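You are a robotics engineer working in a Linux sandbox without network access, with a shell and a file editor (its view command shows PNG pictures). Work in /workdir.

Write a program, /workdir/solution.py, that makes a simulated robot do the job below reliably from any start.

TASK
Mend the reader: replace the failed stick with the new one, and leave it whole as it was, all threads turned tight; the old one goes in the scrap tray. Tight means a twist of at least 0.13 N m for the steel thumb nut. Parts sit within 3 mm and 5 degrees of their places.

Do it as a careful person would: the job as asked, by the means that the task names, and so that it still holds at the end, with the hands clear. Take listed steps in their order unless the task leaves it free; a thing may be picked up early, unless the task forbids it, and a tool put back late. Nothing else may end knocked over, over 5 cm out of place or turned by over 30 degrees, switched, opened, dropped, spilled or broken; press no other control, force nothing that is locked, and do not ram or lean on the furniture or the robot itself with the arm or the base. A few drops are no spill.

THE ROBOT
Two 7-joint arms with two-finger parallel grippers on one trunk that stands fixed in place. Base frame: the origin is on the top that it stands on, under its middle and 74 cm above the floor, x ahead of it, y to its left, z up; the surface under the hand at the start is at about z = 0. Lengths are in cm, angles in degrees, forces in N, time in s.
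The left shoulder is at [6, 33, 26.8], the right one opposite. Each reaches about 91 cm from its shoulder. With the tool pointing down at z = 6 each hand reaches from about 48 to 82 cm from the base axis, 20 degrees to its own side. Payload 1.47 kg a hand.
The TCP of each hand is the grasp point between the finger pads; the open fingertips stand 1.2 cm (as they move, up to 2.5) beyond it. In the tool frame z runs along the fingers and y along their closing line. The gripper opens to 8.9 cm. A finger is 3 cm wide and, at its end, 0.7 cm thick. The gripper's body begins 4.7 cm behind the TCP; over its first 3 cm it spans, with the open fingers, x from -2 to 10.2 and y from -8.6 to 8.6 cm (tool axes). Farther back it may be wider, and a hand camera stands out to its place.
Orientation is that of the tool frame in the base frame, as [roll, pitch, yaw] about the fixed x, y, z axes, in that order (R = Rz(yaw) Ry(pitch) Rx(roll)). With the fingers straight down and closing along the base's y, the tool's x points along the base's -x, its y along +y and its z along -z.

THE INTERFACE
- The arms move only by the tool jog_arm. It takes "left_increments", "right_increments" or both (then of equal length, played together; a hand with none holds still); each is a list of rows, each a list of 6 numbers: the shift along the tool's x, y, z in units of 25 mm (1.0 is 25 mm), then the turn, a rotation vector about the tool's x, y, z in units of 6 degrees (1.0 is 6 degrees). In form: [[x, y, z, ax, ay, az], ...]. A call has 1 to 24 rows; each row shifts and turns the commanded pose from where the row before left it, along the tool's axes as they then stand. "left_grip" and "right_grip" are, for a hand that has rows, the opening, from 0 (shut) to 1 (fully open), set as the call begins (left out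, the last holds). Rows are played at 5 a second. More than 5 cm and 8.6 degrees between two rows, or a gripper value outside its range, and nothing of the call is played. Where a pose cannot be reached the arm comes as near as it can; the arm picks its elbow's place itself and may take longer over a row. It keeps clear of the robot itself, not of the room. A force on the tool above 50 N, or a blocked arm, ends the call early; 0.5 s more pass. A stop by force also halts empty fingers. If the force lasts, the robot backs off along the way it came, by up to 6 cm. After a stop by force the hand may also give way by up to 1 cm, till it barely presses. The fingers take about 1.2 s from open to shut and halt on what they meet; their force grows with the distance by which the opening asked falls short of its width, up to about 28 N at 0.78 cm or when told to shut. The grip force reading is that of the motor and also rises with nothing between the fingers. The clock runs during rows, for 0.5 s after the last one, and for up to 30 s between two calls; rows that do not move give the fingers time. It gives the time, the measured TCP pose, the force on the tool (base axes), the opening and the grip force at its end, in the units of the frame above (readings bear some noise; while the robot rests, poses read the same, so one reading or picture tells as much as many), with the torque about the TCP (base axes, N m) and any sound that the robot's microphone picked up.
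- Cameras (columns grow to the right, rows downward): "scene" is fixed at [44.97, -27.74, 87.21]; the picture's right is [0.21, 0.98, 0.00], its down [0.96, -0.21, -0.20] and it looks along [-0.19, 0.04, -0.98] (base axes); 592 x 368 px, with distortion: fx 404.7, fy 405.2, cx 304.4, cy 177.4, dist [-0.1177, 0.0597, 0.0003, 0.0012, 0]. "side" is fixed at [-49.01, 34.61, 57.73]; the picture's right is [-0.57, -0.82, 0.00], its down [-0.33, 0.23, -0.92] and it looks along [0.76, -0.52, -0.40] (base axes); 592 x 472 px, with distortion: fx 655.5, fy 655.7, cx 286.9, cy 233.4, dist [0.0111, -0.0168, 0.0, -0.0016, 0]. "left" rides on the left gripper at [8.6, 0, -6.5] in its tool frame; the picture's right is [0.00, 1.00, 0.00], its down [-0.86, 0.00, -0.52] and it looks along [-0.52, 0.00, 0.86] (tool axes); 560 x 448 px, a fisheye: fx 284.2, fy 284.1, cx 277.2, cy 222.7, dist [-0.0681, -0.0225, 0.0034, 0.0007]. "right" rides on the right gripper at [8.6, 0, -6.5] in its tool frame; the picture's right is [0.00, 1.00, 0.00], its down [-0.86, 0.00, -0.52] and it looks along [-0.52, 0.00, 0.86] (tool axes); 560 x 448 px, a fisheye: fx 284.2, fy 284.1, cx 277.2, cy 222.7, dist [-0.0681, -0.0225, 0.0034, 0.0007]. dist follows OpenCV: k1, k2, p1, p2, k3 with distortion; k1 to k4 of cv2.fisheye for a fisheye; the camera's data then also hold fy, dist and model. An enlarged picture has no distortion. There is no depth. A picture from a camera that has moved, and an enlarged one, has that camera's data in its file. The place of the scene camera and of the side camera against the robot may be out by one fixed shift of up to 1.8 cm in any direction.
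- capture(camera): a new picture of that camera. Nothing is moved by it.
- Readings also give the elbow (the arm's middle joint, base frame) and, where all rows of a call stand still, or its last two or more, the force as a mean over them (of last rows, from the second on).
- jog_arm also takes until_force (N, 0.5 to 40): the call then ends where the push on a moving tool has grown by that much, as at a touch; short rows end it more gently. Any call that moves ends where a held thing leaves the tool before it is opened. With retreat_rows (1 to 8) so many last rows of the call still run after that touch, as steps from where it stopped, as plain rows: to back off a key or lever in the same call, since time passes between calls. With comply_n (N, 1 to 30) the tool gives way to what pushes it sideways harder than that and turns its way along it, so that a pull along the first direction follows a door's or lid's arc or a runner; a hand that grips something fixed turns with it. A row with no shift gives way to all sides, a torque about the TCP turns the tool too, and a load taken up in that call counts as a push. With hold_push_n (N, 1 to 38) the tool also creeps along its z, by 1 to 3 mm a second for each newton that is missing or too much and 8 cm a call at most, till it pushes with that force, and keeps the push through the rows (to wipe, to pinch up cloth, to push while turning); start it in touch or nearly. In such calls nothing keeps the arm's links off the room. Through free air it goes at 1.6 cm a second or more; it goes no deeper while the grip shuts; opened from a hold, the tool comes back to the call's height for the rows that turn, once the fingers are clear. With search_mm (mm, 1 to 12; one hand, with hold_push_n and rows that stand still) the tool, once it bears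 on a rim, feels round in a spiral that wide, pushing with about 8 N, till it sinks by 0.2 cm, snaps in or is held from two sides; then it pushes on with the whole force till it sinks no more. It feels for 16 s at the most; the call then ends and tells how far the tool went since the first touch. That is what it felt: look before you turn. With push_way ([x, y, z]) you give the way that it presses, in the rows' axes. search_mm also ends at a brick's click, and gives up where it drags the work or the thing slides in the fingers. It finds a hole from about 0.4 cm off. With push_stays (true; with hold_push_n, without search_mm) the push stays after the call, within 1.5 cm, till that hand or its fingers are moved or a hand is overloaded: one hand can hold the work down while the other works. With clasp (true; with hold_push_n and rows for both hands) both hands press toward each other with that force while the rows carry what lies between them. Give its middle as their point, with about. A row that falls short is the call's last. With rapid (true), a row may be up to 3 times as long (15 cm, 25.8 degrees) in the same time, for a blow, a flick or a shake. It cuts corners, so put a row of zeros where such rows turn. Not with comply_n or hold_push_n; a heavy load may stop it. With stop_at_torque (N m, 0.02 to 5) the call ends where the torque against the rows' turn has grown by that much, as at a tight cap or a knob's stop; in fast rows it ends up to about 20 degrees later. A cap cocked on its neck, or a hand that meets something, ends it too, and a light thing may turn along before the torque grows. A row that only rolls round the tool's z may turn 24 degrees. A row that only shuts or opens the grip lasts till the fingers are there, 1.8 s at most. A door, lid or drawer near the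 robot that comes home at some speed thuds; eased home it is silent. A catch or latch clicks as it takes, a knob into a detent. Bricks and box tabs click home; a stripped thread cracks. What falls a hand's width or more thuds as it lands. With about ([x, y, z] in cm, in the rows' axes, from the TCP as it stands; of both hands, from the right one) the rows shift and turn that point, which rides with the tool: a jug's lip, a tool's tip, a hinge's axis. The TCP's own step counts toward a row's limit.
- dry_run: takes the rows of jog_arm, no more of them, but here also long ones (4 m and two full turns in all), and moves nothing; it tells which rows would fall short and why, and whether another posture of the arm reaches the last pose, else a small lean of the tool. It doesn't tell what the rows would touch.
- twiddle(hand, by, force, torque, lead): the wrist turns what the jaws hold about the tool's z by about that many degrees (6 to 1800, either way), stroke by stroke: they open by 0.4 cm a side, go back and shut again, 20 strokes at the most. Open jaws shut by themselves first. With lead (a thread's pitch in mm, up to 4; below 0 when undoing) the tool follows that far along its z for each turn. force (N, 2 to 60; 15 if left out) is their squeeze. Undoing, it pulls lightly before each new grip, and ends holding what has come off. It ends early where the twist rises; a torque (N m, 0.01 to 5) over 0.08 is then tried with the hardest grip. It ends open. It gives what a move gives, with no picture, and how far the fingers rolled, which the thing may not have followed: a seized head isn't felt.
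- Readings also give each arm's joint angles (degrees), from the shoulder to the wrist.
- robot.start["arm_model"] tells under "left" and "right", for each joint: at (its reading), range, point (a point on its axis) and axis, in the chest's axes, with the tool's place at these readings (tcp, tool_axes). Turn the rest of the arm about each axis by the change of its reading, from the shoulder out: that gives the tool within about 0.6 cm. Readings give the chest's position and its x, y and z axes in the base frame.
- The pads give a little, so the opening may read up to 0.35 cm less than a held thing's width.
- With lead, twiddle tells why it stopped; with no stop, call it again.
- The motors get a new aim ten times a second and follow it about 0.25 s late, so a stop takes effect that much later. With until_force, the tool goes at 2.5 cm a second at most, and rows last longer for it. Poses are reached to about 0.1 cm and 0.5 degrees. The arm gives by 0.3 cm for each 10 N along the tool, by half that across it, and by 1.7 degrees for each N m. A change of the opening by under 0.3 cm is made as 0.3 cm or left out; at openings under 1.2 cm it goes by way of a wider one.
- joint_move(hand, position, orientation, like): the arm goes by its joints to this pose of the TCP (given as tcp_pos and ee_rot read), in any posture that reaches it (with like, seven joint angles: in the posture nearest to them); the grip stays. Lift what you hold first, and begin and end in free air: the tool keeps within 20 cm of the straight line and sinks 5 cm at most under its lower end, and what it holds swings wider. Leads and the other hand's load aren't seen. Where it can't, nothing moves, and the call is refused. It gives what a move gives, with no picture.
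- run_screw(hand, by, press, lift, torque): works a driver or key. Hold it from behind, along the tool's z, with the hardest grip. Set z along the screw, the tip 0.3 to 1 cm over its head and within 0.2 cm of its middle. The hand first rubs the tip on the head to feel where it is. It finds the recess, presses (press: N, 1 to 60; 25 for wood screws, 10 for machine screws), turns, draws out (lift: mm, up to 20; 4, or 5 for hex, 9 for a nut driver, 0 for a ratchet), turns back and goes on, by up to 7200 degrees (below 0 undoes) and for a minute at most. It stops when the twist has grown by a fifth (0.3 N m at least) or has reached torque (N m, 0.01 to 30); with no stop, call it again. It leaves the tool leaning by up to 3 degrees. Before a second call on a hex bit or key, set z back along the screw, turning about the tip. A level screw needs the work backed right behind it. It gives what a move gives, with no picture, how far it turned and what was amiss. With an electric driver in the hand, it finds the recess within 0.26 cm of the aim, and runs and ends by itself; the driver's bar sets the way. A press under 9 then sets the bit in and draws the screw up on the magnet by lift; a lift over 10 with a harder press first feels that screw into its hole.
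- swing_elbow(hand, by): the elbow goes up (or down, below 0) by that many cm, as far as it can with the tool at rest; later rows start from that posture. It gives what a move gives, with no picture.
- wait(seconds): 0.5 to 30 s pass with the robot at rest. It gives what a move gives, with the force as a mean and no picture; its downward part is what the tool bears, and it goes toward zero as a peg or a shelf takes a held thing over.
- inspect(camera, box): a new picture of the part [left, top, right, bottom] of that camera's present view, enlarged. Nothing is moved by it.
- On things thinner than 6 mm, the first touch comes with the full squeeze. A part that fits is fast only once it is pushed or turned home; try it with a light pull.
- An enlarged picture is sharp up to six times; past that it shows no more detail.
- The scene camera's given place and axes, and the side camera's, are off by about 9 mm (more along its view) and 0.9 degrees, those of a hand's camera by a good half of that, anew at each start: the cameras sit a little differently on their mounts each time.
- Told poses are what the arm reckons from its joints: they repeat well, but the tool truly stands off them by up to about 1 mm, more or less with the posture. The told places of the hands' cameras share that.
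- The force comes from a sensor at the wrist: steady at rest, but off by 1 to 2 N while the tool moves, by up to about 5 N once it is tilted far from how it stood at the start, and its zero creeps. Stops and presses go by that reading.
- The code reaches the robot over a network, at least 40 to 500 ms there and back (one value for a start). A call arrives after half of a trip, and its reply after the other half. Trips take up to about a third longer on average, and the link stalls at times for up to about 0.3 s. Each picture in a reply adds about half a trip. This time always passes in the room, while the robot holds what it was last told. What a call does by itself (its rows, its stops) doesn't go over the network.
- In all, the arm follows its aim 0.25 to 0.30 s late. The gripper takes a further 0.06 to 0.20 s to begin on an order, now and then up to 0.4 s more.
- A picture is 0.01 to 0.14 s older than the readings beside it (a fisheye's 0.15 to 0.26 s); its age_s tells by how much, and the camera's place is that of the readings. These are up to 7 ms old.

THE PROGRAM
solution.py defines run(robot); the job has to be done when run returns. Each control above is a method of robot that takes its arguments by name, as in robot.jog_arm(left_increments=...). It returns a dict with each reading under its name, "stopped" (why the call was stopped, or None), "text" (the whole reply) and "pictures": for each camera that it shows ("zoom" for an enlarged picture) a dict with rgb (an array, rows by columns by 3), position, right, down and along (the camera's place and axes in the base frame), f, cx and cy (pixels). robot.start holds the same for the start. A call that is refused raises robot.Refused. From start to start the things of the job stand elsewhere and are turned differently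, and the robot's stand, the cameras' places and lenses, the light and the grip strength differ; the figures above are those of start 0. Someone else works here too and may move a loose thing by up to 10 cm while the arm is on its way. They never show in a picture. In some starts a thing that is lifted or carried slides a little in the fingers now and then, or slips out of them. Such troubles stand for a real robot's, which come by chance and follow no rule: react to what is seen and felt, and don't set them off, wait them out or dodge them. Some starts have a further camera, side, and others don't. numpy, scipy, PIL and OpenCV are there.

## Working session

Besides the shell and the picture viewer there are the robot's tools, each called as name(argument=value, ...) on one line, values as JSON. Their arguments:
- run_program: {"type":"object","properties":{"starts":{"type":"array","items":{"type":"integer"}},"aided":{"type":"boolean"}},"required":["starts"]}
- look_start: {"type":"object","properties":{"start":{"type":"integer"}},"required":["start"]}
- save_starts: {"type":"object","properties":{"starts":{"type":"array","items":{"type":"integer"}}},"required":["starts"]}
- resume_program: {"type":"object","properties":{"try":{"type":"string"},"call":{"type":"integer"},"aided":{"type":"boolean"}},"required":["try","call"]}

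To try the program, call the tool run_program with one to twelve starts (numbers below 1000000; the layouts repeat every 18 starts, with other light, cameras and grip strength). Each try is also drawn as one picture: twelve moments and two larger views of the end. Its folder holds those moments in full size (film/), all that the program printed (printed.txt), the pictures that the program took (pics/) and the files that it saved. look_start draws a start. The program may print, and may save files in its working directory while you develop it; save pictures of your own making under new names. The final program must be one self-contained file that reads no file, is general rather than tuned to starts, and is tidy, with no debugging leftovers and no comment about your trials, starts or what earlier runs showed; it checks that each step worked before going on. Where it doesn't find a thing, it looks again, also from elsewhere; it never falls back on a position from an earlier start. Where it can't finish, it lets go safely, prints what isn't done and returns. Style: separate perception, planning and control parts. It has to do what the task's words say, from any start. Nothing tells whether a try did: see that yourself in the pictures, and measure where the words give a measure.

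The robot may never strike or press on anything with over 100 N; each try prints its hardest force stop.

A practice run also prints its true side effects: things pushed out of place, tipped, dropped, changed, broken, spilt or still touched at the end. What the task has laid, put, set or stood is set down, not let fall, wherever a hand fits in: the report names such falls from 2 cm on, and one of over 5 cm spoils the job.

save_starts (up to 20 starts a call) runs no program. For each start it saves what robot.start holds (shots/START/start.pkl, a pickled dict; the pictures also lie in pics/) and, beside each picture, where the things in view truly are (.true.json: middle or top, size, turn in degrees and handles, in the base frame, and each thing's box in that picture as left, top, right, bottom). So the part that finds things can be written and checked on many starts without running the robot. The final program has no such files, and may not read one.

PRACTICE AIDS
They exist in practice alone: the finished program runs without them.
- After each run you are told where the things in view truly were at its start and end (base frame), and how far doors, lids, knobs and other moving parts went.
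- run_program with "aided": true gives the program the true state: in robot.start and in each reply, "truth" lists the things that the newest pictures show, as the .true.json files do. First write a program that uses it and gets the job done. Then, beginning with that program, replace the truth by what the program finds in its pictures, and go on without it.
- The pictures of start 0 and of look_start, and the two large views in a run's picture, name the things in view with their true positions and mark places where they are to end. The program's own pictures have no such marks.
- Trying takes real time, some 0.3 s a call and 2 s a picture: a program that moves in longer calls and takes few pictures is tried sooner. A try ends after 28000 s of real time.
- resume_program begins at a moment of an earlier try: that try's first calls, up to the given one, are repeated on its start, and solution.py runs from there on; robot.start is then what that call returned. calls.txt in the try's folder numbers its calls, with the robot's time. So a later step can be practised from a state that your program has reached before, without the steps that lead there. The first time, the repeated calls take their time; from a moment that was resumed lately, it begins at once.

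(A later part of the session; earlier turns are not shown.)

```bash
cd /workdir && ls src && wc -l src/*.py && cat src/10_parts.py
```

```text
00_head.py
10_parts.py
20_vision.py
25_search.py
27_world.py
30_arms.py
33_planner.py
36_grasps.py
40_arm.py
43_scout.py
46_handler.py
50_job.py
   176 src/00_head.py
   275 src/10_parts.py
   250 src/20_vision.py
   243 src/25_search.py
   139 src/27_world.py
    99 src/30_arms.py
   298 src/33_planner.py
   197 src/36_grasps.py
   277 src/40_arm.py
   234 src/43_scout.py
   309 src/46_handler.py
   416 src/50_job.py
  2913 total
# ======================================================================================
# Part models.  Each part's frame lies under its middle, x along it; the reader's x
# points to the socket.
# ======================================================================================

STUD_X, STUD_TOP, PLATE_TOP = 8.0, 3.9, 1.2
NUTS = ("first nut", "second nut")
SEATS = {"old stick": shift(0.6, 0, 1.4), "new stick": shift(0.6, 0, 1.4), "plug": shift(-4.2, 0, 1.62),
         "heat sink": shift(z=2.2), "hood": shift(z=2.6),
         "first nut": shift(-STUD_X, 0, 2.9), "second nut": shift(STUD_X, 0, 2.9)}
THREAD_LENGTH = 0.5     # a nut that has run off its thread rests this much above its seat
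PLUG_PROUD = 0.16       # a plug that has not snapped in stands this much above its seat
STICK_TRAVEL = 0.57     # a stick lifts out this far behind its seat
NUT_HEIGHT, STICK_HEIGHT, PLUG_HEIGHT, PIN_LENGTH, TRAY_FLOOR = 1.1, 0.8, 1.225, 0.8, 0.4


class Shape:
    """What the cameras can see of a part: edges, round rods, solids and coloured spots.

    face: the height of the face by which it is best known from above.
    repeat: the turn after which it looks the same, 0 for a round part.
    echoes: shifts along x that bring some of its edges onto others.
    telltales: the colours without which it is something else.
    """

    def __init__(self, face, repeat, spacing=0.2, echoes=(), telltales=()):
        self.face, self.repeat, self.spacing, self.echoes, self.telltales = face, repeat, spacing, echoes, telltales
        self.points, self.tangents, self.weights = np.zeros((0, 3)), np.zeros((0, 3)), np.zeros(0)
        self.rods, self.blocks, self.solids, self.spots = [], [], [], {}

    @property
    def radius(self):
        return np.linalg.norm(self.points[:, :2], axis=1).max()

    def _add(self, points, tangents, weight):
        self.points = np.vstack([self.points, points])
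        self.tangents = np.vstack([self.tangents, tangents])
        self.weights = np.r_[self.weights, np.full(len(points), weight)]

    def line(self, start, end, weight=1.0, trim=0.1):
        start, end = np.array(start, float), np.array(end, float)
        length, way = np.linalg.norm(end - start), unit(end - start)
        count = max(2, round((length - 2 * trim) / self.spacing))
        steps = trim + (np.arange(count) + 0.5) / count * (length - 2 * trim)
        self._add(start + steps[:, None] * way, np.tile(way, (count, 1)), weight)

    def loop(self, outline, z, weight=1.0, trim=0.1, sides=None):
        for side in range(len(outline)) if sides is None else sides:
            self.line([*outline[side], z], [*outline[(side + 1) % len(outline)], z], weight, trim)

    def circle(self, x, y, z, radius, weight=1.0):
        ring = polygon(0, 0, 1, max(16, round(2 * np.pi * radius / self.spacing)), 4)
        self._add(np.c_[[x, y] + radius * ring, np.full(len(ring), z)],
                  np.c_[-ring[:, 1], ring[:, 0], np.zeros(len(ring))], weight)

    def rod(self, x, y, radius, bottom, top, weight=1.0):
        self.rods.append((np.array([x, y]), radius, bottom, top, weight))
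        self.block(polygon(x, y, radius - 0.005), bottom, top)

    def block(self, outline, bottom, top):
        self.blocks.append((outline, bottom, top))
        self.solids.append(Solid.prism(outline, bottom, top))

    def slab(self, outline, bottom, top, trim=0.1):
        self.loop(outline, top, trim=trim)
        self.block(outline, bottom, top)

    def add_spots(self, colour, spots):
        self.spots[colour] = np.vstack([self.spots.get(colour, np.zeros((0, 3))), spots])

    def paint(self, colour, xs, ys, z):
        self.add_spots(colour, list(itertools.product(xs, ys, [z])))

    def paint_round(self, colour, radius, z):
        self.add_spots(colour, np.c_[polygon(0, 0, radius + 0.02, 8), np.full(8, z)])

    def corners(self):
        return np.vstack([np.c_[outline, np.full(len(outline), z)]
                          for outline, bottom, top in self.blocks for z in (bottom, top)])

    def edges_for(self, eye):
        """All edge points with their tangents and weights; a rod's sides depend on the eye."""
        points, tangents, weights = [self.points], [self.tangents], [self.weights]
        for middle, radius, bottom, top, weight in self.rods:
            toward = eye[:2] - middle
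            if weight and np.linalg.norm(toward) > 4 * radius:
                heights = np.linspace(bottom + 0.1, top - 0.1, 8)
                for side in (-1, 1):
                    angle = np.arctan2(toward[1], toward[0]) + side * np.arccos(radius / np.linalg.norm(toward))
                    foot = middle + radius * np.array([np.cos(angle), np.sin(angle)])
                    points.append(np.c_[np.tile(foot, (8, 1)), heights])
                    tangents.append(np.tile([0.0, 0.0, 1.0], (8, 1)))
                    weights.append(np.full(8, weight))
        return np.vstack(points), np.vstack(tangents), np.concatenate(weights)

    def add(self, other, pose):
        """Takes in another shape that stands upright at this pose."""
        rotation, (x, y, z) = pose[:2, :2].T, place_of(pose)
        self.points = np.vstack([self.points, carry(pose, other.points)])
        self.tangents = np.vstack([self.tangents, other.tangents @ pose[:3, :3].T])
        self.weights = np.r_[self.weights, other.weights]
        self.rods += [(middle @ rotation + [x, y], radius, bottom + z, top + z, weight)
                      for middle, radius, bottom, top, weight in other.rods]
        for outline, bottom, top in other.blocks:
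            self.block(outline @ rotation + [x, y], bottom + z, top + z)
        for colour, spots in other.spots.items():
            self.add_spots(colour, carry(pose, spots))
        if other.radius > self.radius / 2 and other.face + z > self.face:
            self.face, self.repeat = other.face + z, min(self.repeat, other.repeat)


def base_shape():
    shape = Shape(PLATE_TOP, 360)
    shape.slab(rectangle(-9.4, 9.4, 3.3), 0, PLATE_TOP - 0.01)
    shape.loop(rectangle(-3.4, 6.6, 2.4), PLATE_TOP)
    shape.slab(rectangle(4.0, 4.8, 1.3), PLATE_TOP, 1.92)
    shape.paint("blue", np.linspace(-2.5, 6, 6), (-1.9, 1.9), PLATE_TOP)
    shape.paint("grey", np.linspace(-8.5, 8.5, 6), (-2.85, 2.85), PLATE_TOP)
    for x in (-STUD_X, STUD_X):
        shape.slab(polygon(x, 0, 0.6, 6, 30), PLATE_TOP, 2.2, trim=0.05)
        shape.rod(x, 0, 0.25, 2.2, STUD_TOP - 0.15)
        shape.block(polygon(x, 0, 0.17), STUD_TOP - 0.15, STUD_TOP)
    return shape


def sink_shape():
    shape = Shape(0.4, 180)
    shape.slab(rectangle(-9, 9, 2.2), 0, 0.4, trim=0.25)
    shape.loop(rectangle(-9, 9, 2.2), 0, 0.3, trim=0.25)
    shape.loop(rectangle(-3.1, 3.1, 2.15), 1.7, 0.5, sides=(0, 2))
    shape.block(rectangle(-3.1, 3.1, 2.15), 0.4, 1.7)
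    for side in (-1, 1):
        shape.circle(side * STUD_X, 0, 0.4, 0.295)
        shape.circle(side * 4.2, 0, 0.4, 0.85)
    shape.paint("grey", (-7, -6, 6, 7), (-1.5, 1.5), 0.4)
    return shape


def hood_shape():
    shape = Shape(2.4, 180)
    shape.slab(rectangle(-5.55, 5.55, 2.4), 0, 2.4, trim=0.2)
    shape.loop(rectangle(-2, 2, 2), 2.4)
    shape.slab(rectangle(-9, 9, 1.4), 0, 0.3, trim=0.2)
    shape.loop(rectangle(-9, 9, 1.4), 0, 0.3, trim=0.2)
    for side in (-1, 1):
        shape.circle(side * STUD_X, 0, 0.3, 0.295)
    shape.paint("blue", (-4.8, -3.8, -2.8, 2.8, 3.8, 4.8), (-1.6, 0, 1.6), 2.4)
    shape.paint("blue", (-6.9, -6.3, 6.3, 6.9), (-0.9, 0.9), 0.3)
    shape.paint("dark", (-1.3, 0, 1.3), (-1.3, 0, 1.3), 2.4)
    return shape


def nut_shape():
    shape = Shape(NUT_HEIGHT, 0, spacing=0.1)
    shape.circle(0, 0, NUT_HEIGHT, 1.02, 0.5)
    shape.circle(0, 0, NUT_HEIGHT, 0.28)
    shape.block(polygon(0, 0, 1.0), 0, NUT_HEIGHT)
    shape.paint("grey", (-0.5, 0.5), (-0.5, 0.5), NUT_HEIGHT)
    return shape


def plug_shape():
    shape = Shape(PLUG_HEIGHT, 0, spacing=0.1)
    for z, radius, weight in ((PLUG_HEIGHT, 0.68, 0.5), (1.135, 0.74, 0.5), (0, 0.74, 0.5), (-PIN_LENGTH, 0.14, 0.3)):
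        shape.circle(0, 0, z, radius, weight)
    shape.block(polygon(0, 0, 0.67), 1.135, PLUG_HEIGHT - 0.01)
    shape.rod(0, 0, 0.74, 0, 1.13)
    shape.rod(0, 0, 0.25, -0.55, 0, 0.5)
    shape.block(polygon(0, 0, 0.13), -PIN_LENGTH, -0.55)
    shape.paint("yellow", (-0.3, 0, 0.3), (-0.3, 0, 0.3), PLUG_HEIGHT)
    return shape


def fallen_nut_shape():
    shape = Shape(NUT_HEIGHT, 0, spacing=0.1)
    shape.rod(0, 0, 1.06, 0.08, NUT_HEIGHT - 0.08)
    shape.block(polygon(0, 0, 0.95), 0, NUT_HEIGHT)
    for z, paint in ((0, -0.04), (NUT_HEIGHT, NUT_HEIGHT)):
        shape.circle(0, 0, z, 1.02, 0.5)
        shape.circle(0, 0, z, 0.28)
        shape.paint("grey", (-0.5, 0.5), (-0.5, 0.5), paint)
    return shape


def fallen_plug_shape():
    shape = plug_shape()
    for radius, z in ((0.75, 0.3), (0.75, 0.9), (0.25, -0.5)):
        shape.paint_round("yellow", radius, z)
    return shape


def stick_shape(label):
    echoes = [0.4 * k for k in range(-4, 5) if k]
    shape = Shape(STICK_HEIGHT, 360, spacing=0.15, echoes=echoes, telltales=(label, "copper"))
    shape.slab(rectangle(-3.4, 3.4, 1.1), 0, STICK_HEIGHT - 0.01)
    shape.loop(rectangle(-3.0, 3.0, 0.95), STICK_HEIGHT - 0.01)
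    shape.loop(rectangle(-4.38, -3.4, 1.1), 0.22, 2.2, sides=(0, 2, 3))      # only the ends show which way it lies
    shape.loop(rectangle(3.4, 3.82, 1.0), 0.22, 2.2, sides=(0, 1, 2))
    shape.block(rectangle(-4.38, -3.4, 1.1), 0.1, 0.22)
    shape.block(rectangle(3.4, 3.82, 1.0), 0.1, 0.22)
    shape.paint(label, (-2.75, 2.75), (-0.6, 0, 0.6), STICK_HEIGHT)
    shape.paint("copper", (-3.2, 3.2), (-0.6, 0, 0.6), STICK_HEIGHT)
    shape.paint("green", (-4.2, -3.9), (-0.7, 0, 0.7), 0.22)
    return shape


def tray_shape():
    shape = Shape(2.2, 180, spacing=0.3)
    shape.loop(rectangle(-6.5, 6.5, 3.75), 2.2, trim=1.0)
    shape.block(rectangle(-6.3, 6.3, 3.55), 0, TRAY_FLOOR)
    for side in (-1, 1):
        shape.block(rectangle(-6.4, 6.4, 0.15) + [0, side * 3.5], 0, 2.1)
        shape.block(rectangle(-0.15, 0.15, 3.6) + [side * 6.25, 0], 0, 2.1)
    shape.paint("red", np.linspace(-5.5, 5.5, 6), (-2.8, 2.8), 2.2)
    shape.paint("red", (-5.5, 5.5), (-1, 1), 2.2)
    return shape


SHAPES = {"reader": base_shape(), "heat sink": sink_shape(), "hood": hood_shape(), "plug": plug_shape(),
          "first nut": nut_shape(), "second nut": nut_shape(), "tray": tray_shape(),
          "old stick": stick_shape("red"), "new stick": stick_shape("green")}


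def aslant(name, lean):
    """A round part that leans by this angle about its y, with a rim on the table."""
    radius, height = (0.75, PLUG_HEIGHT) if name == "plug" else (1.06, NUT_HEIGHT)
    sine, cosine = np.abs([np.sin(np.radians(lean)), np.cos(np.radians(lean))])
    return shift(z=radius * sine + height / 2 * cosine) @ turn(y=lean) @ shift(z=-height / 2)


UPRIGHT = np.eye(4)
FALLEN_SHAPES = {**SHAPES, "plug": fallen_plug_shape(), **dict.fromkeys(NUTS, fallen_nut_shape())}
RESTS = {**dict.fromkeys(SHAPES, [UPRIGHT]),        # the ways in which a part may lie after a fall
         **{nut: [UPRIGHT, aslant(nut, -90)] for nut in NUTS},
         "plug": [UPRIGHT, aslant("plug", -90), aslant("plug", 180)]}


def finger_reach(opening):
    """How far the fingertips stand beyond the TCP."""
    return np.sqrt(5.5 ** 2 - (opening / 2 - 0.9) ** 2) - 3.0


def hand_boxes(opening):
    """The hand as boxes (x, y, z) in the tool frame: four for the fingers, four for their links and base, the rest."""
    tip, half = finger_reach(opening), opening / 2
    knuckle = 5.3 + 0.38 * opening
    boxes = [((-width, width), sorted((side * half, side * (half + thickness))), span)
             for width, thickness, span in ((1.6, 0.75, (tip - 4.7, tip)), (0.9, 1.6, (tip - 4.7, tip - 1.15)),
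                                            (1.8, 2.2, (-5.0, tip - 3.8))) for side in (-1, 1)]
    return boxes + [((-1.8, 1.8), (-knuckle, knuckle), (-8.5, -4.0)),
                    ((-2.9, 2.9), (-5.2, 5.2), (-8.5, -4.7)),
                    ((-3.8, 3.8), (-5.3, 5.3), (-18.5, -8.5)),
                    ((-5.7, -3.4), (-2.2, 2.2), (-12.7, -8.5)),
                    ((3.8, 8.0), (-0.6, 0.6), (-14.0, -8.5)),
                    ((7.4, 11.2), (-1.8, 1.8), (-10.5, -6.8)),
                    ((-3.9, 3.9), (-3.9, 3.9), (-29.5, -18.5))]


def hand_solids(tool, opening):
    return [Solid.box(*box).moved(tool) for box in hand_boxes(opening)]


def box_edges(box, spacing):
    """Points along a box's edges."""
    axes = [np.linspace(low, high, int((high - low) / spacing) + 2) for low, high in box]
    grid = np.array(list(itertools.product(*axes)))
    return grid[sum(np.isin(grid[:, k], box[k]) * 1 for k in range(3)) >= 2]


def finger_points(opening):
    return np.vstack([box_edges(box, 0.35) for box in hand_boxes(opening)[:4]])


def hand_points(opening):
    return np.vstack([box_edges(box, 1.2) for box in hand_boxes(opening)])
```

```bash
cd /workdir && cat src/33_planner.py src/36_grasps.py
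```

```text
def sweeps(shoulder, starts, goals, count):
    """Paths from starts to goals that arc about the shoulder: (2, n, count, 4, 4).

    The first set spins the tool the shorter way against the arm, the second the other way.
    """
    def polar(poses):
        x, y = (poses[:, :2, 3] - shoulder[:2]).T
        return np.c_[np.hypot(x, y), np.degrees(np.arctan2(y, x)), poses[:, 2, 3]]

    def heading(poses):
        return np.degrees(np.arctan2(poses[:, 1, 0], poses[:, 0, 0]))

    def about_z(angles):
        return Rotation.from_rotvec(np.outer(np.radians(angles), [0, 0, 1]))

    first, change = polar(starts), polar(goals) - polar(starts)
    short = wrap(heading(goals) - heading(starts) - change[:, 1])
    begin, end = Rotation.from_matrix(starts[:, :3, :3]), Rotation.from_matrix(goals[:, :3, :3])
    lean = ((about_z(change[:, 1] + short) * begin).inv() * end).as_rotvec()
    paths = np.tile(np.eye(4), (2, len(starts), count, 1, 1))
    for k, share in enumerate(np.linspace(0, 1, count)):
        radius, bearing, z = (first + share * change).T
        paths[:, :, k, :3, 3] = np.c_[shoulder[0] + radius * np.cos(np.radians(bearing)),
                                      shoulder[1] + radius * np.sin(np.radians(bearing)), z]
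        for way, spin in enumerate((short, short - np.where(short > 0, 360, -360))):
            rotation = about_z(share * (change[:, 1] + spin)) * begin * Rotation.from_rotvec(share * lean)
            paths[way, :, k, :3, :3] = rotation.as_matrix()
    return paths


def lifted(poses, height):
    """The poses, raised to this height where they are lower."""
    poses = np.array(poses)
    poses[..., 2, 3] = np.maximum(poses[..., 2, 3], height)
    return poses


def folds(joints):
    """Which way the wrist is folded in each posture: 1 the usual way, -1 flipped."""
    return np.where((joints[..., 5] < 0) & (np.abs(joints[..., 4]) > 90), -1, 1)


def hand_gap(first, first_opening, second, second_opening):
    """The least distance between two hands, near enough."""
    def one_way(pose, opening, other, other_opening):
        points = carry(inverse(other) @ pose, hand_points(opening))
        return min(Solid.box(*box).distance(points).min() for box in hand_boxes(other_opening))

    return min(one_way(first, first_opening, second, second_opening),
               one_way(second, second_opening, first, first_opening))


class Planner:
    """Chooses hands, postures and paths.  A cost under 2 is easy, one over 10 is not to be tried."""

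    JUMP, IMPOSSIBLE = 3.0, 25.0    # the costs of a move by joints, and beyond which nothing is tried
    SAFE_HEIGHT = 34.0              # over everything on the table
    STRAY_HEIGHT = 2.4              # of a loose thing that may have been moved unseen
    SHYNESS = 2.0                   # the robot keeps an arm so far from the other one

    def __init__(self, arms, world, floor):
        self.arms, self.world, self.floor = arms, world, floor
        self.random = np.random.default_rng(0)
        self.ground = self.wide_ground = None
        self.fold = 0
        self.refresh()
        self.resting = {hand: arms[hand].chain.body(self.postures(hand, [self.rest_pose(hand)], MAST)[0][0])
                        for hand in HANDS}

    def refresh(self):
        terrain = self.floor.terrain(self.world)
        self.ground, self.wide_ground = self.floor.grid.grown(terrain, 0.8), self.floor.grid.grown(terrain, 4)

    @contextlib.contextmanager
    def folded(self, fold):
        """Plans for a wrist that is folded this way; 0 leaves it free."""
        self.fold = fold
        try:
            yield
        finally:
            self.fold = 0

    def fold_for(self, hand):
        """The fold that the wrist must have, if any.  With a load in the hand it can't flip."""
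        arm = self.arms[hand]
        return folds(arm.joints) if arm.load else self.fold

    def misfolded(self, hand, joints):
        return folds(joints) * self.fold_for(hand) < 0

    def rest_pose(self, hand):
        """Behind the shoulder, and so far out that the elbow leans away from the table."""
        chain = self.arms[hand].chain
        return shift(*chain.shoulder[:2], self.SAFE_HEIGHT) @ turn(z=-150 * chain.side) @ shift(52) @ pointing_down(0)

    def obstacles(self, hand, other_at_rest=True):
        other = self.arms[other_hand(hand)]
        body = self.resting[other.name] if other_at_rest else other.chain.body(other.joints)
        return np.vstack([MAST, body[:-len(HAND)] + [0, 0, 0, self.SHYNESS], body[-len(HAND):]])

    def load_spheres(self, hand, tools):
        """Spheres along what the hand carries, for each tool pose."""
        middles = [carry(self.world.offset(name), (share * SHAPES[name].radius, 0, 1))
                   for name in self.world.riders(hand) for share in (-0.8, -0.4, 0.4, 0.8)]
        middles = np.einsum("nij,pj->npi", tools[:, :3, :3], np.reshape(middles, (-1, 3))) + tools[:, None, :3, 3]
        return np.insert(middles, 3, 2.2, 2)

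    def cost(self, hand, joints, obstacles, swing=0.0):
        """How awkward each posture is; swing is the roll that the wrist must have to spare."""
        chain, grid = self.arms[hand].chain, self.floor.grid
        tools, points, axes = chain.forward(joints)
        room = np.minimum(joints - chain.low, chain.high - joints)
        room[:, 6] -= swing
        rates = chain.jacobian(tools, points, axes)
        agility = np.sqrt(np.abs(np.linalg.eigvalsh(rates @ rates.transpose(0, 2, 1))[:, 0]))
        spheres = chain.spheres(tools, points, axes)
        trunk, moving = np.split(spheres, [len(COLUMN + UPPER_ARM)], 1)
        limb = moving[:, :-len(HAND)]
        body = np.einsum("nij,pj->npi", tools[:, :3, :3], HAND_BODY) + tools[:, None, :3, 3]
        over_ground = np.minimum((limb[..., 2] - limb[..., 3] - grid.read(self.wide_ground, limb)).min(1),
                                 (body[..., 2] - grid.read(self.ground, body)).min(1))
        dead_ends = sum(ramp(np.linalg.norm((tools - pose)[:, :3] * [5, 0, 10, 1], axis=(1, 2)), 5, 0)
                        for pose in self.arms[hand].dead_ends)
        spheres = np.concatenate([spheres, self.load_spheres(hand, tools)], 1)
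        gap = np.minimum(gaps(spheres[:, len(COLUMN):], obstacles),
                         gaps(spheres[:, len(COLUMN + UPPER_ARM + FOREARM):], trunk) - 1)
        flipping = 5 * ramp(np.abs(joints[:, 4]), 70, 120) + 4 * ramp(joints[:, 5], 18, -6)
        return (2 * tightness(room, 20, 3).sum(1) + 10 * tightness(room, 4, 0).sum(1) + 10 * dead_ends
                + 2 * tightness(agility, 0.25, 0.08) + 2 * tightness(joints[:, 3], 72, 45)
                + 4 * tightness(gap, 4, 0) + 20 * ramp(gap, -0.5, -2.5)
                + 3 * tightness(over_ground, 2, -1)
                + 0.4 * (joints[:, 2] / 90) ** 2 + 6 * ramp(np.abs(joints[:, 2]), 90, 130)
                + (flipping / 2 if self.fold_for(hand) < 0 else flipping))

    def postures(self, hand, goals, obstacles, swing=0.0, count=20):
        """The best posture for each goal, and its cost."""
        chain, goals = self.arms[hand].chain, np.array(goals)
        seeds = chain.seeds(goals, count, self.random).reshape(-1, 7)
        joints, misses = chain.solve(seeds, np.repeat(goals, count, 0), 14, free=True)
        unfit = ramp(misses, 0.2, 1) + self.misfolded(hand, joints)
        costs = (self.cost(hand, joints, obstacles, swing) + 100 * unfit).reshape(-1, count)
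        best = costs.argmin(1)
        return joints.reshape(-1, count, 7)[np.arange(len(goals)), best], costs.min(1)

    def ease_of(self, tools):
        """The cost of each tool pose for the hand that reaches it better."""
        self.refresh()
        return np.min([self.postures(hand, tools, self.obstacles(hand))[1] for hand in HANDS], 0)

    def follow(self, hand, joints, paths, obstacles, swing=0.0):
        """The cost of following each path (n, count, 4, 4) from each posture, and the postures at the end."""
        chain, worst = self.arms[hand].chain, np.zeros(len(joints))
        begin = self.cost(hand, joints, obstacles)
        for k in range(paths.shape[1]):
            joints, misses = chain.solve(joints, paths[:, k], 3)
            on_the_way = 0.6 * (self.cost(hand, joints, obstacles) - begin) + 100 * ramp(misses, 0.5, 1.5)
            worst = np.maximum(worst, on_the_way)
        return np.maximum(worst, self.cost(hand, joints, obstacles, swing)), joints

    def onward(self, hand, joints, starts, goals, swing=0.0):
        """The cost of going on from each start, in that posture, to its goal, over the low things."""
        paths = sweeps(self.arms[hand].chain.shoulder, lifted(starts, 10), lifted(goals, 10), 10)
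        paths = np.concatenate([paths, np.broadcast_to(goals[:, None], (2, len(goals), 1, 4, 4))], 2)
        costs, _ = self.follow(hand, np.tile(joints, (2, 1)), np.concatenate(paths), self.obstacles(hand), swing)
        return costs.reshape(2, -1).min(0)

    def choose_visit(self, tools, hands=HANDS, swing=0.0, goals=None, goal_swing=0.0, extra=0.0):
        """The hand and the index of the best of these tool poses.

        goals: for each tool pose, the tool poses one of which has to be reached next, with their costs.
        """
        self.refresh()
        tools, choices = np.array(tools), []
        for hand in hands:
            arm = self.arms[hand]
            joints, costs = self.postures(hand, tools, self.obstacles(hand), swing)
            costs = costs + extra + 0.6 * ramp(np.abs(joints - arm.joints).max(1), 30, 180)
            costs += 0.8 * (arm.at_rest and not self.arms[other_hand(hand)].at_rest)
            for rank, index in enumerate(np.argsort(costs)[:18]):
                if rank >= 6 and min(choices)[0] < self.IMPOSSIBLE:
                    break
                later = 0.0
                if goals is not None and costs[index] < self.IMPOSSIBLE:
                    later = self.goal_costs(hand, joints[index], tools[index], *goals(index), goal_swing).min()
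                choices.append((costs[index] + later, hand, index))
        cost, hand, index = min(choices)
        if cost > self.IMPOSSIBLE:
            raise Unreachable("no hand reaches there")
        return hand, index

    def choose_pick(self, tools, **needs):
        """Chooses like that for a hand that is to carry something on; also gives the fold that its wrist needs."""
        with contextlib.suppress(Unreachable), self.folded(1):
            return *self.choose_visit(tools, **needs), 1
        with self.folded(-1):
            return *self.choose_visit(tools, **needs), -1

    def goal_costs(self, hand, joints, start, goals, extra, swing):
        count = len(goals)
        costs = self.onward(hand, np.tile(joints, (count, 1)), np.tile(start, (count, 1, 1)), goals, swing)
        if (costs + extra).min() > np.min(extra) + 2 * self.JUMP:
            costs = np.minimum(costs, self.postures(hand, goals, self.obstacles(hand), swing)[1] + 2 * self.JUMP)
        return costs + extra

    def choose_goal(self, hand, goals, extra=0.0, swing=0.0):
        """The index of the tool pose that this hand goes on to best."""
        self.refresh()
        arm = self.arms[hand]
        costs = self.goal_costs(hand, arm.joints, arm.pose, np.array(goals), extra, swing)
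        if costs.min() > self.IMPOSSIBLE:
            raise Unreachable(f"the {hand} hand doesn't reach there")
        return costs.argmin()

    def choose_pair(self, holds, works):
        """The holding hand and the indices of the best pair among two lists of (pose, opening, cost)."""
        self.refresh()
        postures = {}
        for hand in HANDS:
            chain, fixed = self.arms[hand].chain, self.obstacles(hand)[:len(MAST) + len(COLUMN) + 1]
            for role, options in (("hold", holds), ("work", works)):
                joints, costs = self.postures(hand, [option[0] for option in options], fixed)
                postures[hand, role] = chain.spheres(*chain.forward(joints)), costs + [o[2] for o in options]
        ranked = []
        for hand in HANDS:
            (first, first_costs), (second, second_costs) = postures[hand, "hold"], postures[other_hand(hand), "work"]
            limb = -len(HAND)
            room = np.minimum(gaps(first[:, None, :limb], second[None]), gaps(first[:, None], second[None, :, :limb]))
            costs = first_costs[:, None] + second_costs[None] + 4 * tightness(room - self.SHYNESS, 3, -1)
            ranked += [(cost, hand, *pair) for pair, cost in np.ndenumerate(costs)]
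        best = (self.IMPOSSIBLE,)
        for cost, hand, hold, work in sorted(ranked):
            if cost >= best[0]:
                break
            gap = hand_gap(*holds[hold][:2], *works[work][:2])
            best = min(best, (cost + 6 * tightness(gap, 1.8, 0.7), hand, hold, work))
        if len(best) == 1:
            raise Failure("the hands can't work there together")
        return best[1:]

    def calibration_poses(self, hand, reader):
        """Five tool poses over the reader, spread in roll and place, that the hand reaches with ease."""
        self.refresh()
        outward = place_of(reader)[:2] - self.arms[hand].chain.shoulder[:2]
        reach = np.linalg.norm(outward)
        middle = place_of(reader)[:2] + outward / reach * np.clip(np.clip(reach, 34, 60) - reach, -8, 8)
        pattern = [shift(y=y) @ pointing_down(roll) for roll, y in ((-60, 0), (-10, 6), (0, 0), (10, -6), (60, 0))]
        bearing = np.degrees(np.arctan2(outward[1], outward[0]))
        sets = np.array([[flat(*middle, 14, bearing + azimuth) @ pose for pose in pattern] for azimuth in (0, -45, 45)])
        costs = self.postures(hand, np.concatenate(sets), self.obstacles(hand))[1].reshape(len(sets), -1)
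        return sets[(costs.max(1) + [0, 0.5, 0.5]).argmin()]

    def clear_height(self, hand, path):
        """The tool height at which the hand and its load pass over all things along the path."""
        points = [hand_points(self.arms[hand].opening)]
        for name in self.world.riders(hand):
            points.append(carry(self.world.offset(name), np.vstack([SHAPES[name].points, SHAPES[name].corners()])))
        points = np.einsum("nij,pj->npi", path[:, :3, :3], np.vstack(points))
        ground = np.maximum(self.floor.grid.read(self.ground, points + path[:, None, :3, 3]), self.STRAY_HEIGHT)
        return (ground - points[..., 2]).max() + 1.0

    def cleared(self, hand, pose):
        """A tool pose, raised as far as the things under it need."""
        return lifted(pose, self.clear_height(hand, pose[None]))

    def station(self, hand, pose):
        """An upright tool pose high over this one, at an easy distance from the shoulder."""
        shoulder = self.arms[hand].chain.shoulder[:2]
        outward = pose[:2, 3] - shoulder
        place = shoulder + unit(outward) * np.clip(np.linalg.norm(outward), 30, 48)
        return shift(*place, self.SAFE_HEIGHT) @ pointing_down(yaw_of(pose))

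    def approach(self, hand, goal, swing=0.0):
        """The station over a goal, the posture there that leads to the goal's best, and the cost of that."""
        obstacles, station = self.obstacles(hand, other_at_rest=False), self.station(hand, goal)
        posture, cost = self.postures(hand, [goal], obstacles, swing, count=60)
        way_up = sweeps(self.arms[hand].chain.shoulder, goal[None], station[None], 16)[0]
        return station, self.follow(hand, posture, way_up, obstacles)[1][0], cost[0]

    def route(self, hand, goal, then, swing=0.0):
        """The best path to the goal after which the pose `then` can follow, and its cost."""
        self.refresh()
        arm, shoulder = self.arms[hand], self.arms[hand].chain.shoulder
        arcs = []
        for way, direct in enumerate(sweeps(shoulder, arm.pose[None], goal[None], 50)[:, 0]):
            least = self.clear_height(hand, direct)
            arcs += [sweeps(shoulder, lifted([arm.pose], height), lifted([goal], height), 37)[way, 0]
                     for height in (least, least + 10, self.SAFE_HEIGHT + 8)]
        paths = np.array([[*arc[::2], (arc[-1] + goal) / 2, goal, then] for arc in arcs])
        costs, _ = self.follow(hand, np.tile(arm.joints, (len(paths), 1)), paths,
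                               self.obstacles(hand, other_at_rest=False), swing)
        costs += np.tile([0, 0.7, 1.4], 2) + np.repeat([0, 0.5], 3)
        arc = arcs[costs.argmin()]
        length, angle = np.sum([apart(*pair) for pair in zip(arc, arc[1:])], 0)
        rows = max(length / 3.2, angle / 7)
        arc = arc[::next((skip for skip in (36, 18, 12, 9, 6, 4, 3, 2) if 36 / skip >= rows), 1)]
        return [arc[0], *arc, arc[-1], goal], costs.min() + 8 * ramp(length, 60, 100)


Grasp = collections.namedtuple("Grasp", "height width opening back tilts")
NUT_GRASP = Grasp(height=0.33, width=2.1, opening=3.2, back=0.0, tilts=(0,))
STICK_GRASP = Grasp(height=0.18, width=2.2, opening=3.2, back=0.0, tilts=(0, -14, 14))
GRASPS = {"hood": Grasp(height=1.1, width=4.8, opening=6.2, back=0.0, tilts=(0, -18, 18)),
          "heat sink": Grasp(height=0.25, width=4.4, opening=6.0, back=0.0, tilts=(0, -14, 14)),
          "plug": Grasp(height=0.22, width=1.47, opening=2.6, back=0.35, tilts=(0, -15, 15)),
          "first nut": NUT_GRASP, "second nut": NUT_GRASP, "old stick": STICK_GRASP, "new stick": STICK_GRASP}
FINGER_HALF_WIDTH = 1.5


def grasp_pose(grasp, azimuth, tilt):
    """The tool in a part's frame: jaws across the azimuth, the fingers' lowest corner at the grasp's height."""
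    height = grasp.height + FINGER_HALF_WIDTH * np.sin(np.radians(abs(tilt)))
    return shift(-grasp.back, 0, height) @ pointing_down(azimuth, tilt) @ shift(z=-finger_reach(grasp.width))


def grasps_of(name, azimuths=(0, 180)):
    """The ways to hold a part, each with a cost."""
    grasp = GRASPS[name]
    return [(grasp_pose(grasp, azimuth, tilt), 1.0 * (tilt != 0) + abs(wrap(2 * azimuth)) / 100)
            for azimuth in azimuths for tilt in grasp.tilts]


def plug_grasps():
    """Ways to hold the plug in its hole, the open fingers clear of the stick: (tool, opening, cost)."""
    opening, stick = GRASPS["plug"].opening, SHAPES["old stick"].solids[0].moved(SEATS["old stick"])
    options = [(SEATS["plug"] @ turn(z=yaw) @ shift(-back) @ pose, opening, cost + abs(yaw) / 40 + back)
               for yaw, back in ((0, 0), *itertools.product((-25, 25), (0, 0.56))) for pose, cost in grasps_of("plug")]
    return [option for option in options if stick.distance(carry(option[0], finger_points(opening))).min() > 0.1]


def table_costs(tools, drops):
    """The cost of each tool pose for meeting the table, which may stop the fingers short by so much."""
    def lowest(points):
        return (tools[:, 2, :3] @ points.T).min(1) + tools[:, 2, 3]

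    fingers = lowest(finger_points(2.0))
    return 100 * ((lowest(HAND_BODY) < 0.8) | (fingers < -np.array(drops))) + 3 * ramp(fingers, 0, -1)


def fallen_grasps(name, pose, solids, random):
    """The ways to hold a part that lies anyhow among these solids: (spin of the part, grasp, cost)."""
    grasp, shape = GRASPS[name], SHAPES[name]
    if shape.repeat:
        headings = list(itertools.product((0,), (0, 180), (0, -15, 15, -30, 30)))
    else:
        level = np.degrees(np.arctan2(pose[2, 1], pose[2, 0]))
        headings = list(itertools.product(level + np.arange(0, 360, 30), (0,), range(-180, 180, 15)))
    spots = np.array(list(itertools.product(np.linspace(-2.2, 2.2, 5) if shape.repeat else (0,),   # along the part
                                            (0.55, 0.35, 0.2, 0))))                                 # up the pad
    spot_costs = 0.5 * np.abs(spots[:, 0]) + 4 * tightness(spots[:, 1], 0.45, 0)
    waist, tip = shape.corners()[:, 2].max() / 2, finger_reach(grasp.width)
    fingers = np.vstack([finger_points(grasp.opening), finger_points(grasp.width)])
    fingers = fingers[fingers[:, 2] > tip - 3]

    def room(tools, points):
        points = np.einsum("nij,pj->npi", tools[:, :3, :3], points) + tools[:, None, :3, 3]
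        return np.min([points[..., 2]] + [solid.distance(points) for solid in solids], axis=(0, 2))

    options = []
    for (spin, azimuth, tilt), across in itertools.product(headings, (0, -1.1, 1.1)):
        frame, heading = pose @ turn(z=spin), pointing_down(azimuth, tilt)
        lean, roll = 180 - lean_of(frame @ heading), abs(frame[2, 1])
        if lean < 66 and roll < 0.65:
            grasps = np.array([shift(along, 0, waist) @ heading @ shift(across, 0, up - tip) for along, up in spots])
            gaps = np.minimum(room(frame @ grasps, fingers), room(frame @ grasps, HAND_BODY) - 0.6)
            costs = spot_costs + abs(across) / 2 + random.uniform(0, 0.7, len(gaps))
            costs += 3 * tightness(gaps, 0.35, 0.05) + 100 * (gaps < 0.05)
            if costs.min() < 100:
                options.append((turn(z=spin), grasps[costs.argmin()],
                                costs.min() + lean / 60 + 2 * roll + abs(tilt) / 30 * bool(shape.repeat)))
    if not options:
        raise Unreachable(f"the fingers can't get at the {name} where it lies")
    return options


def presses(spot, sides, tilts, solids=SHAPES["reader"].solids[1:]):
    """Ways to put shut fingers on a spot among solids, the wrist leaning to a side: (tool, opening, cost)."""
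    tip = np.array([(x, y, finger_reach(0)) for x in (-FINGER_HALF_WIDTH, FINGER_HALF_WIDTH) for y in (-0.7, 0.7)])
    fingers, options = finger_points(0), []
    for side, tilt, azimuth in itertools.product(sides, tilts, range(0, 360, 45)):
        pose = turn(z=side) @ turn(y=tilt) @ pointing_down(azimuth)
        corners = carry(pose, tip)
        lowest = corners[corners[:, 2] < corners[:, 2].min() + 0.01].mean(0)
        pose = shift(*(spot - lowest)) @ pose
        if min(solid.distance(carry(pose, fingers)).min() for solid in solids) > 0.25:
            options.append((pose, 0.0, (tilt - tilts[0]) / 30 + 0.4 * (azimuth % 90 != 0)))
    return options


def stick_presses():
    """Ways to hold the reader down by its stick, leaning away from the plug."""
    top = SEATS["old stick"][2, 3] + STICK_HEIGHT
    return [(pose, opening, cost + tipping) for x, tipping in ((1.0, 0), (1.8, 0.5), (2.9, 2))
            for pose, opening, cost in presses((x, 0, top), (-70, -35, 0, 35, 70), (18, 27, 36))]


def top_presses(spot, tilts, solids):
    """Ways to press on a spot, upright if that can be."""
    leaning = presses(spot, range(0, 360, 45), tilts, solids)
    return presses(spot, (0,), (0,), solids) + [(pose, opening, cost + 1.5) for pose, opening, cost in leaning]


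def plug_presses():
    """Ways to press on the plug's head."""
    return top_presses(carry(SEATS["plug"], (0, 0, PLUG_HEIGHT + PLUG_PROUD)), (12,), SHAPES["reader"].solids)


def plate_presses():
    """Ways to hold the reader down by a corner of its plate, leaning away from the bay."""
    return [press for end, edge in itertools.product((-1, 1), (-1, 1))
            for press in presses((8.5 * end, 2.2 * edge, PLATE_TOP),
                                 edge * (90 - end * np.array([0, 45, 90])), (10, 20, 30))]


class Parking:
    """Finds places on the bare table for the parts that come off."""

    def __init__(self, arms, world, floor):
        self.world, self.floor = world, floor
        self.shoulders = np.array([arm.chain.shoulder[:2] for arm in arms.values()])

    @staticmethod
    def footprint(name):
        reach = GRASPS[name].opening / 2 + 1.2
        fingers = box_edges(((-1.6, 1.6), (-reach, reach), (0, 0)), 1.5)
        corners = SHAPES[name].corners()
        body = box_edges([(low, high) for low, high in zip(corners.min(0), corners.max(0) * [1, 1, 0])], 1.5)
        return np.unique(np.vstack([fingers, body, body * [1, 0, 0]]), axis=0)

    def cramped(self, name, poses):
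        """Whether something stands where the fingers would be, for a part at each of these poses."""
        terrain, footprint = self.floor.terrain(self.world, [name]), 1.15 * self.footprint(name)
        return np.array([self.floor.grid.read(terrain, carry(pose, footprint)).any() for pose in poses])

    def lies_free(self, name):
        """Whether a part lies flat on the table, with room for the fingers round it."""
        pose = self.world.pose(name)
        return name != "plug" and lean_of(pose) < 8 and pose[2, 3] < 0.3 and not self.cramped(name, [pose])[0]

    def drags(self, name):
        """Shifts that draw a loose part out into the open, and their costs."""
        grid, solids, pose = self.floor.grid, self.world.solids(without=[name]), self.world.pose(name)
        points = carry(pose, np.vstack([SHAPES[name].points, SHAPES[name].corners()]))
        ways = np.array([(x, y, 0) for length in (4, 7, 10) for x, y in polygon(0, 0, length, 12)])
        shifts = np.array([shift(*way) for way in ways])
        paths = points + np.array([0, 0.1, 0.3, 0.5, 0.75, 1])[:, None, None, None] * ways[:, None]
        gaps = np.min([solid.distance(paths) for solid in solids], axis=(0, 3))
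        pushes = (gaps < np.minimum(gaps[0], 0.3) - 0.15).any(0) | grid.read(self.floor.clutter, paths[3:]).any((0, 2))
        room = grid.read(self.floor.depth(self.floor.terrain(self.world, [name]) == 0), paths[-1]).min(1)
        return shifts, 100 * pushes + 2 * tightness(room, 3, 0) + 8 * self.cramped(name, shifts @ levelled(pose))

    def ranked(self, name, blocked):
        """All poses with room for the part, the best first, and their costs."""
        grid, reader = self.floor.grid, self.world.pose("reader")
        room, seen_room = self.floor.depth(blocked == 0), self.floor.depth((blocked == 0) & self.floor.known)
        places = Grid(place_of(reader) - 38, place_of(reader) + 38, 1.5).points().reshape(-1, 3)
        places = places[grid.read(room, places) > 2]
        reach = np.linalg.norm(places[:, None, :2] - self.shoulders, axis=2)
        way_there, holder = np.linspace(place_of(reader), places, 30), self.world.parent(name)
        own_reach = reach[:, [HANDS.index(holder)]] if holder in HANDS else reach
        shared = 4 if name in NUTS else 1   # either hand may bring the plug to a nut
        far = (0.05 * np.linalg.norm(places - place_of(reader), axis=1)
               + 3 * grid.read(self.floor.clutter, way_there).any(0)                        # not behind other things
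               + 2 * (tightness(own_reach, 28, 20) + tightness(own_reach, 60, 70)).min(1)   # easy for one hand
               + shared * (tightness(reach, 24, 14) + tightness(reach, 60, 74)).max(1)      # and better for both
               + 2 * tightness(np.linalg.norm(places, axis=1), 20, 12))                     # away from the trunk
        poses, costs = [], []
        for yaw in range(-180, 180, 15 if SHAPES[name].repeat else 60):
            rotation = turn(z=yaw_of(reader) + yaw)
            footprints = places[:, None] + carry(rotation, self.footprint(name))
            fits, gap = grid.read(room, footprints).min(1) > 0.7, grid.read(seen_room, footprints).min(1)
            poses += [shift(*place) @ rotation for place in places[fits]]
            costs += list((far + 2 * tightness(gap, 3, 0.7) + abs(yaw) / 300)[fits])
        if not poses:
            raise Failure(f"there is no room to put the {name} down")
        order = np.argsort(costs)
        return np.array(poses)[order], np.array(costs)[order]

    def places(self, name, count=50):
        """A spread of good places for a part that leave room for the covers still to come off."""
        floor = self.floor
        blocked = (floor.clutter | (floor.terrain(self.world) > 0)).astype(np.float32)
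        blocked[:, floor.grid.xs < 0] = blocked[[0, -1]] = blocked[:, -1] = 1     # the table may end behind the trunk
        for later in ("heat sink", "hood"):
            if later != name and self.world.parent(later) == "reader":
                best = self.ranked(later, blocked)[0][0]
                floor.grid.fill(blocked, carry(best, 1.08 * SHAPES[later].corners()), 1)
        poses, costs = self.ranked(name, blocked)
        chosen, left = [], np.ones(len(poses), bool)
        while left.any() and len(chosen) < count:
            chosen.append(left.argmax())
            offsets = poses - poses[chosen[-1]]
            left &= (np.linalg.norm(offsets[:, :2, 3], axis=1) > 5) | (np.linalg.norm(offsets[:, :2, 0], axis=1) > 0.7)
        return [Place(None, poses[k], costs[k] - costs[0]) for k in chosen]
```

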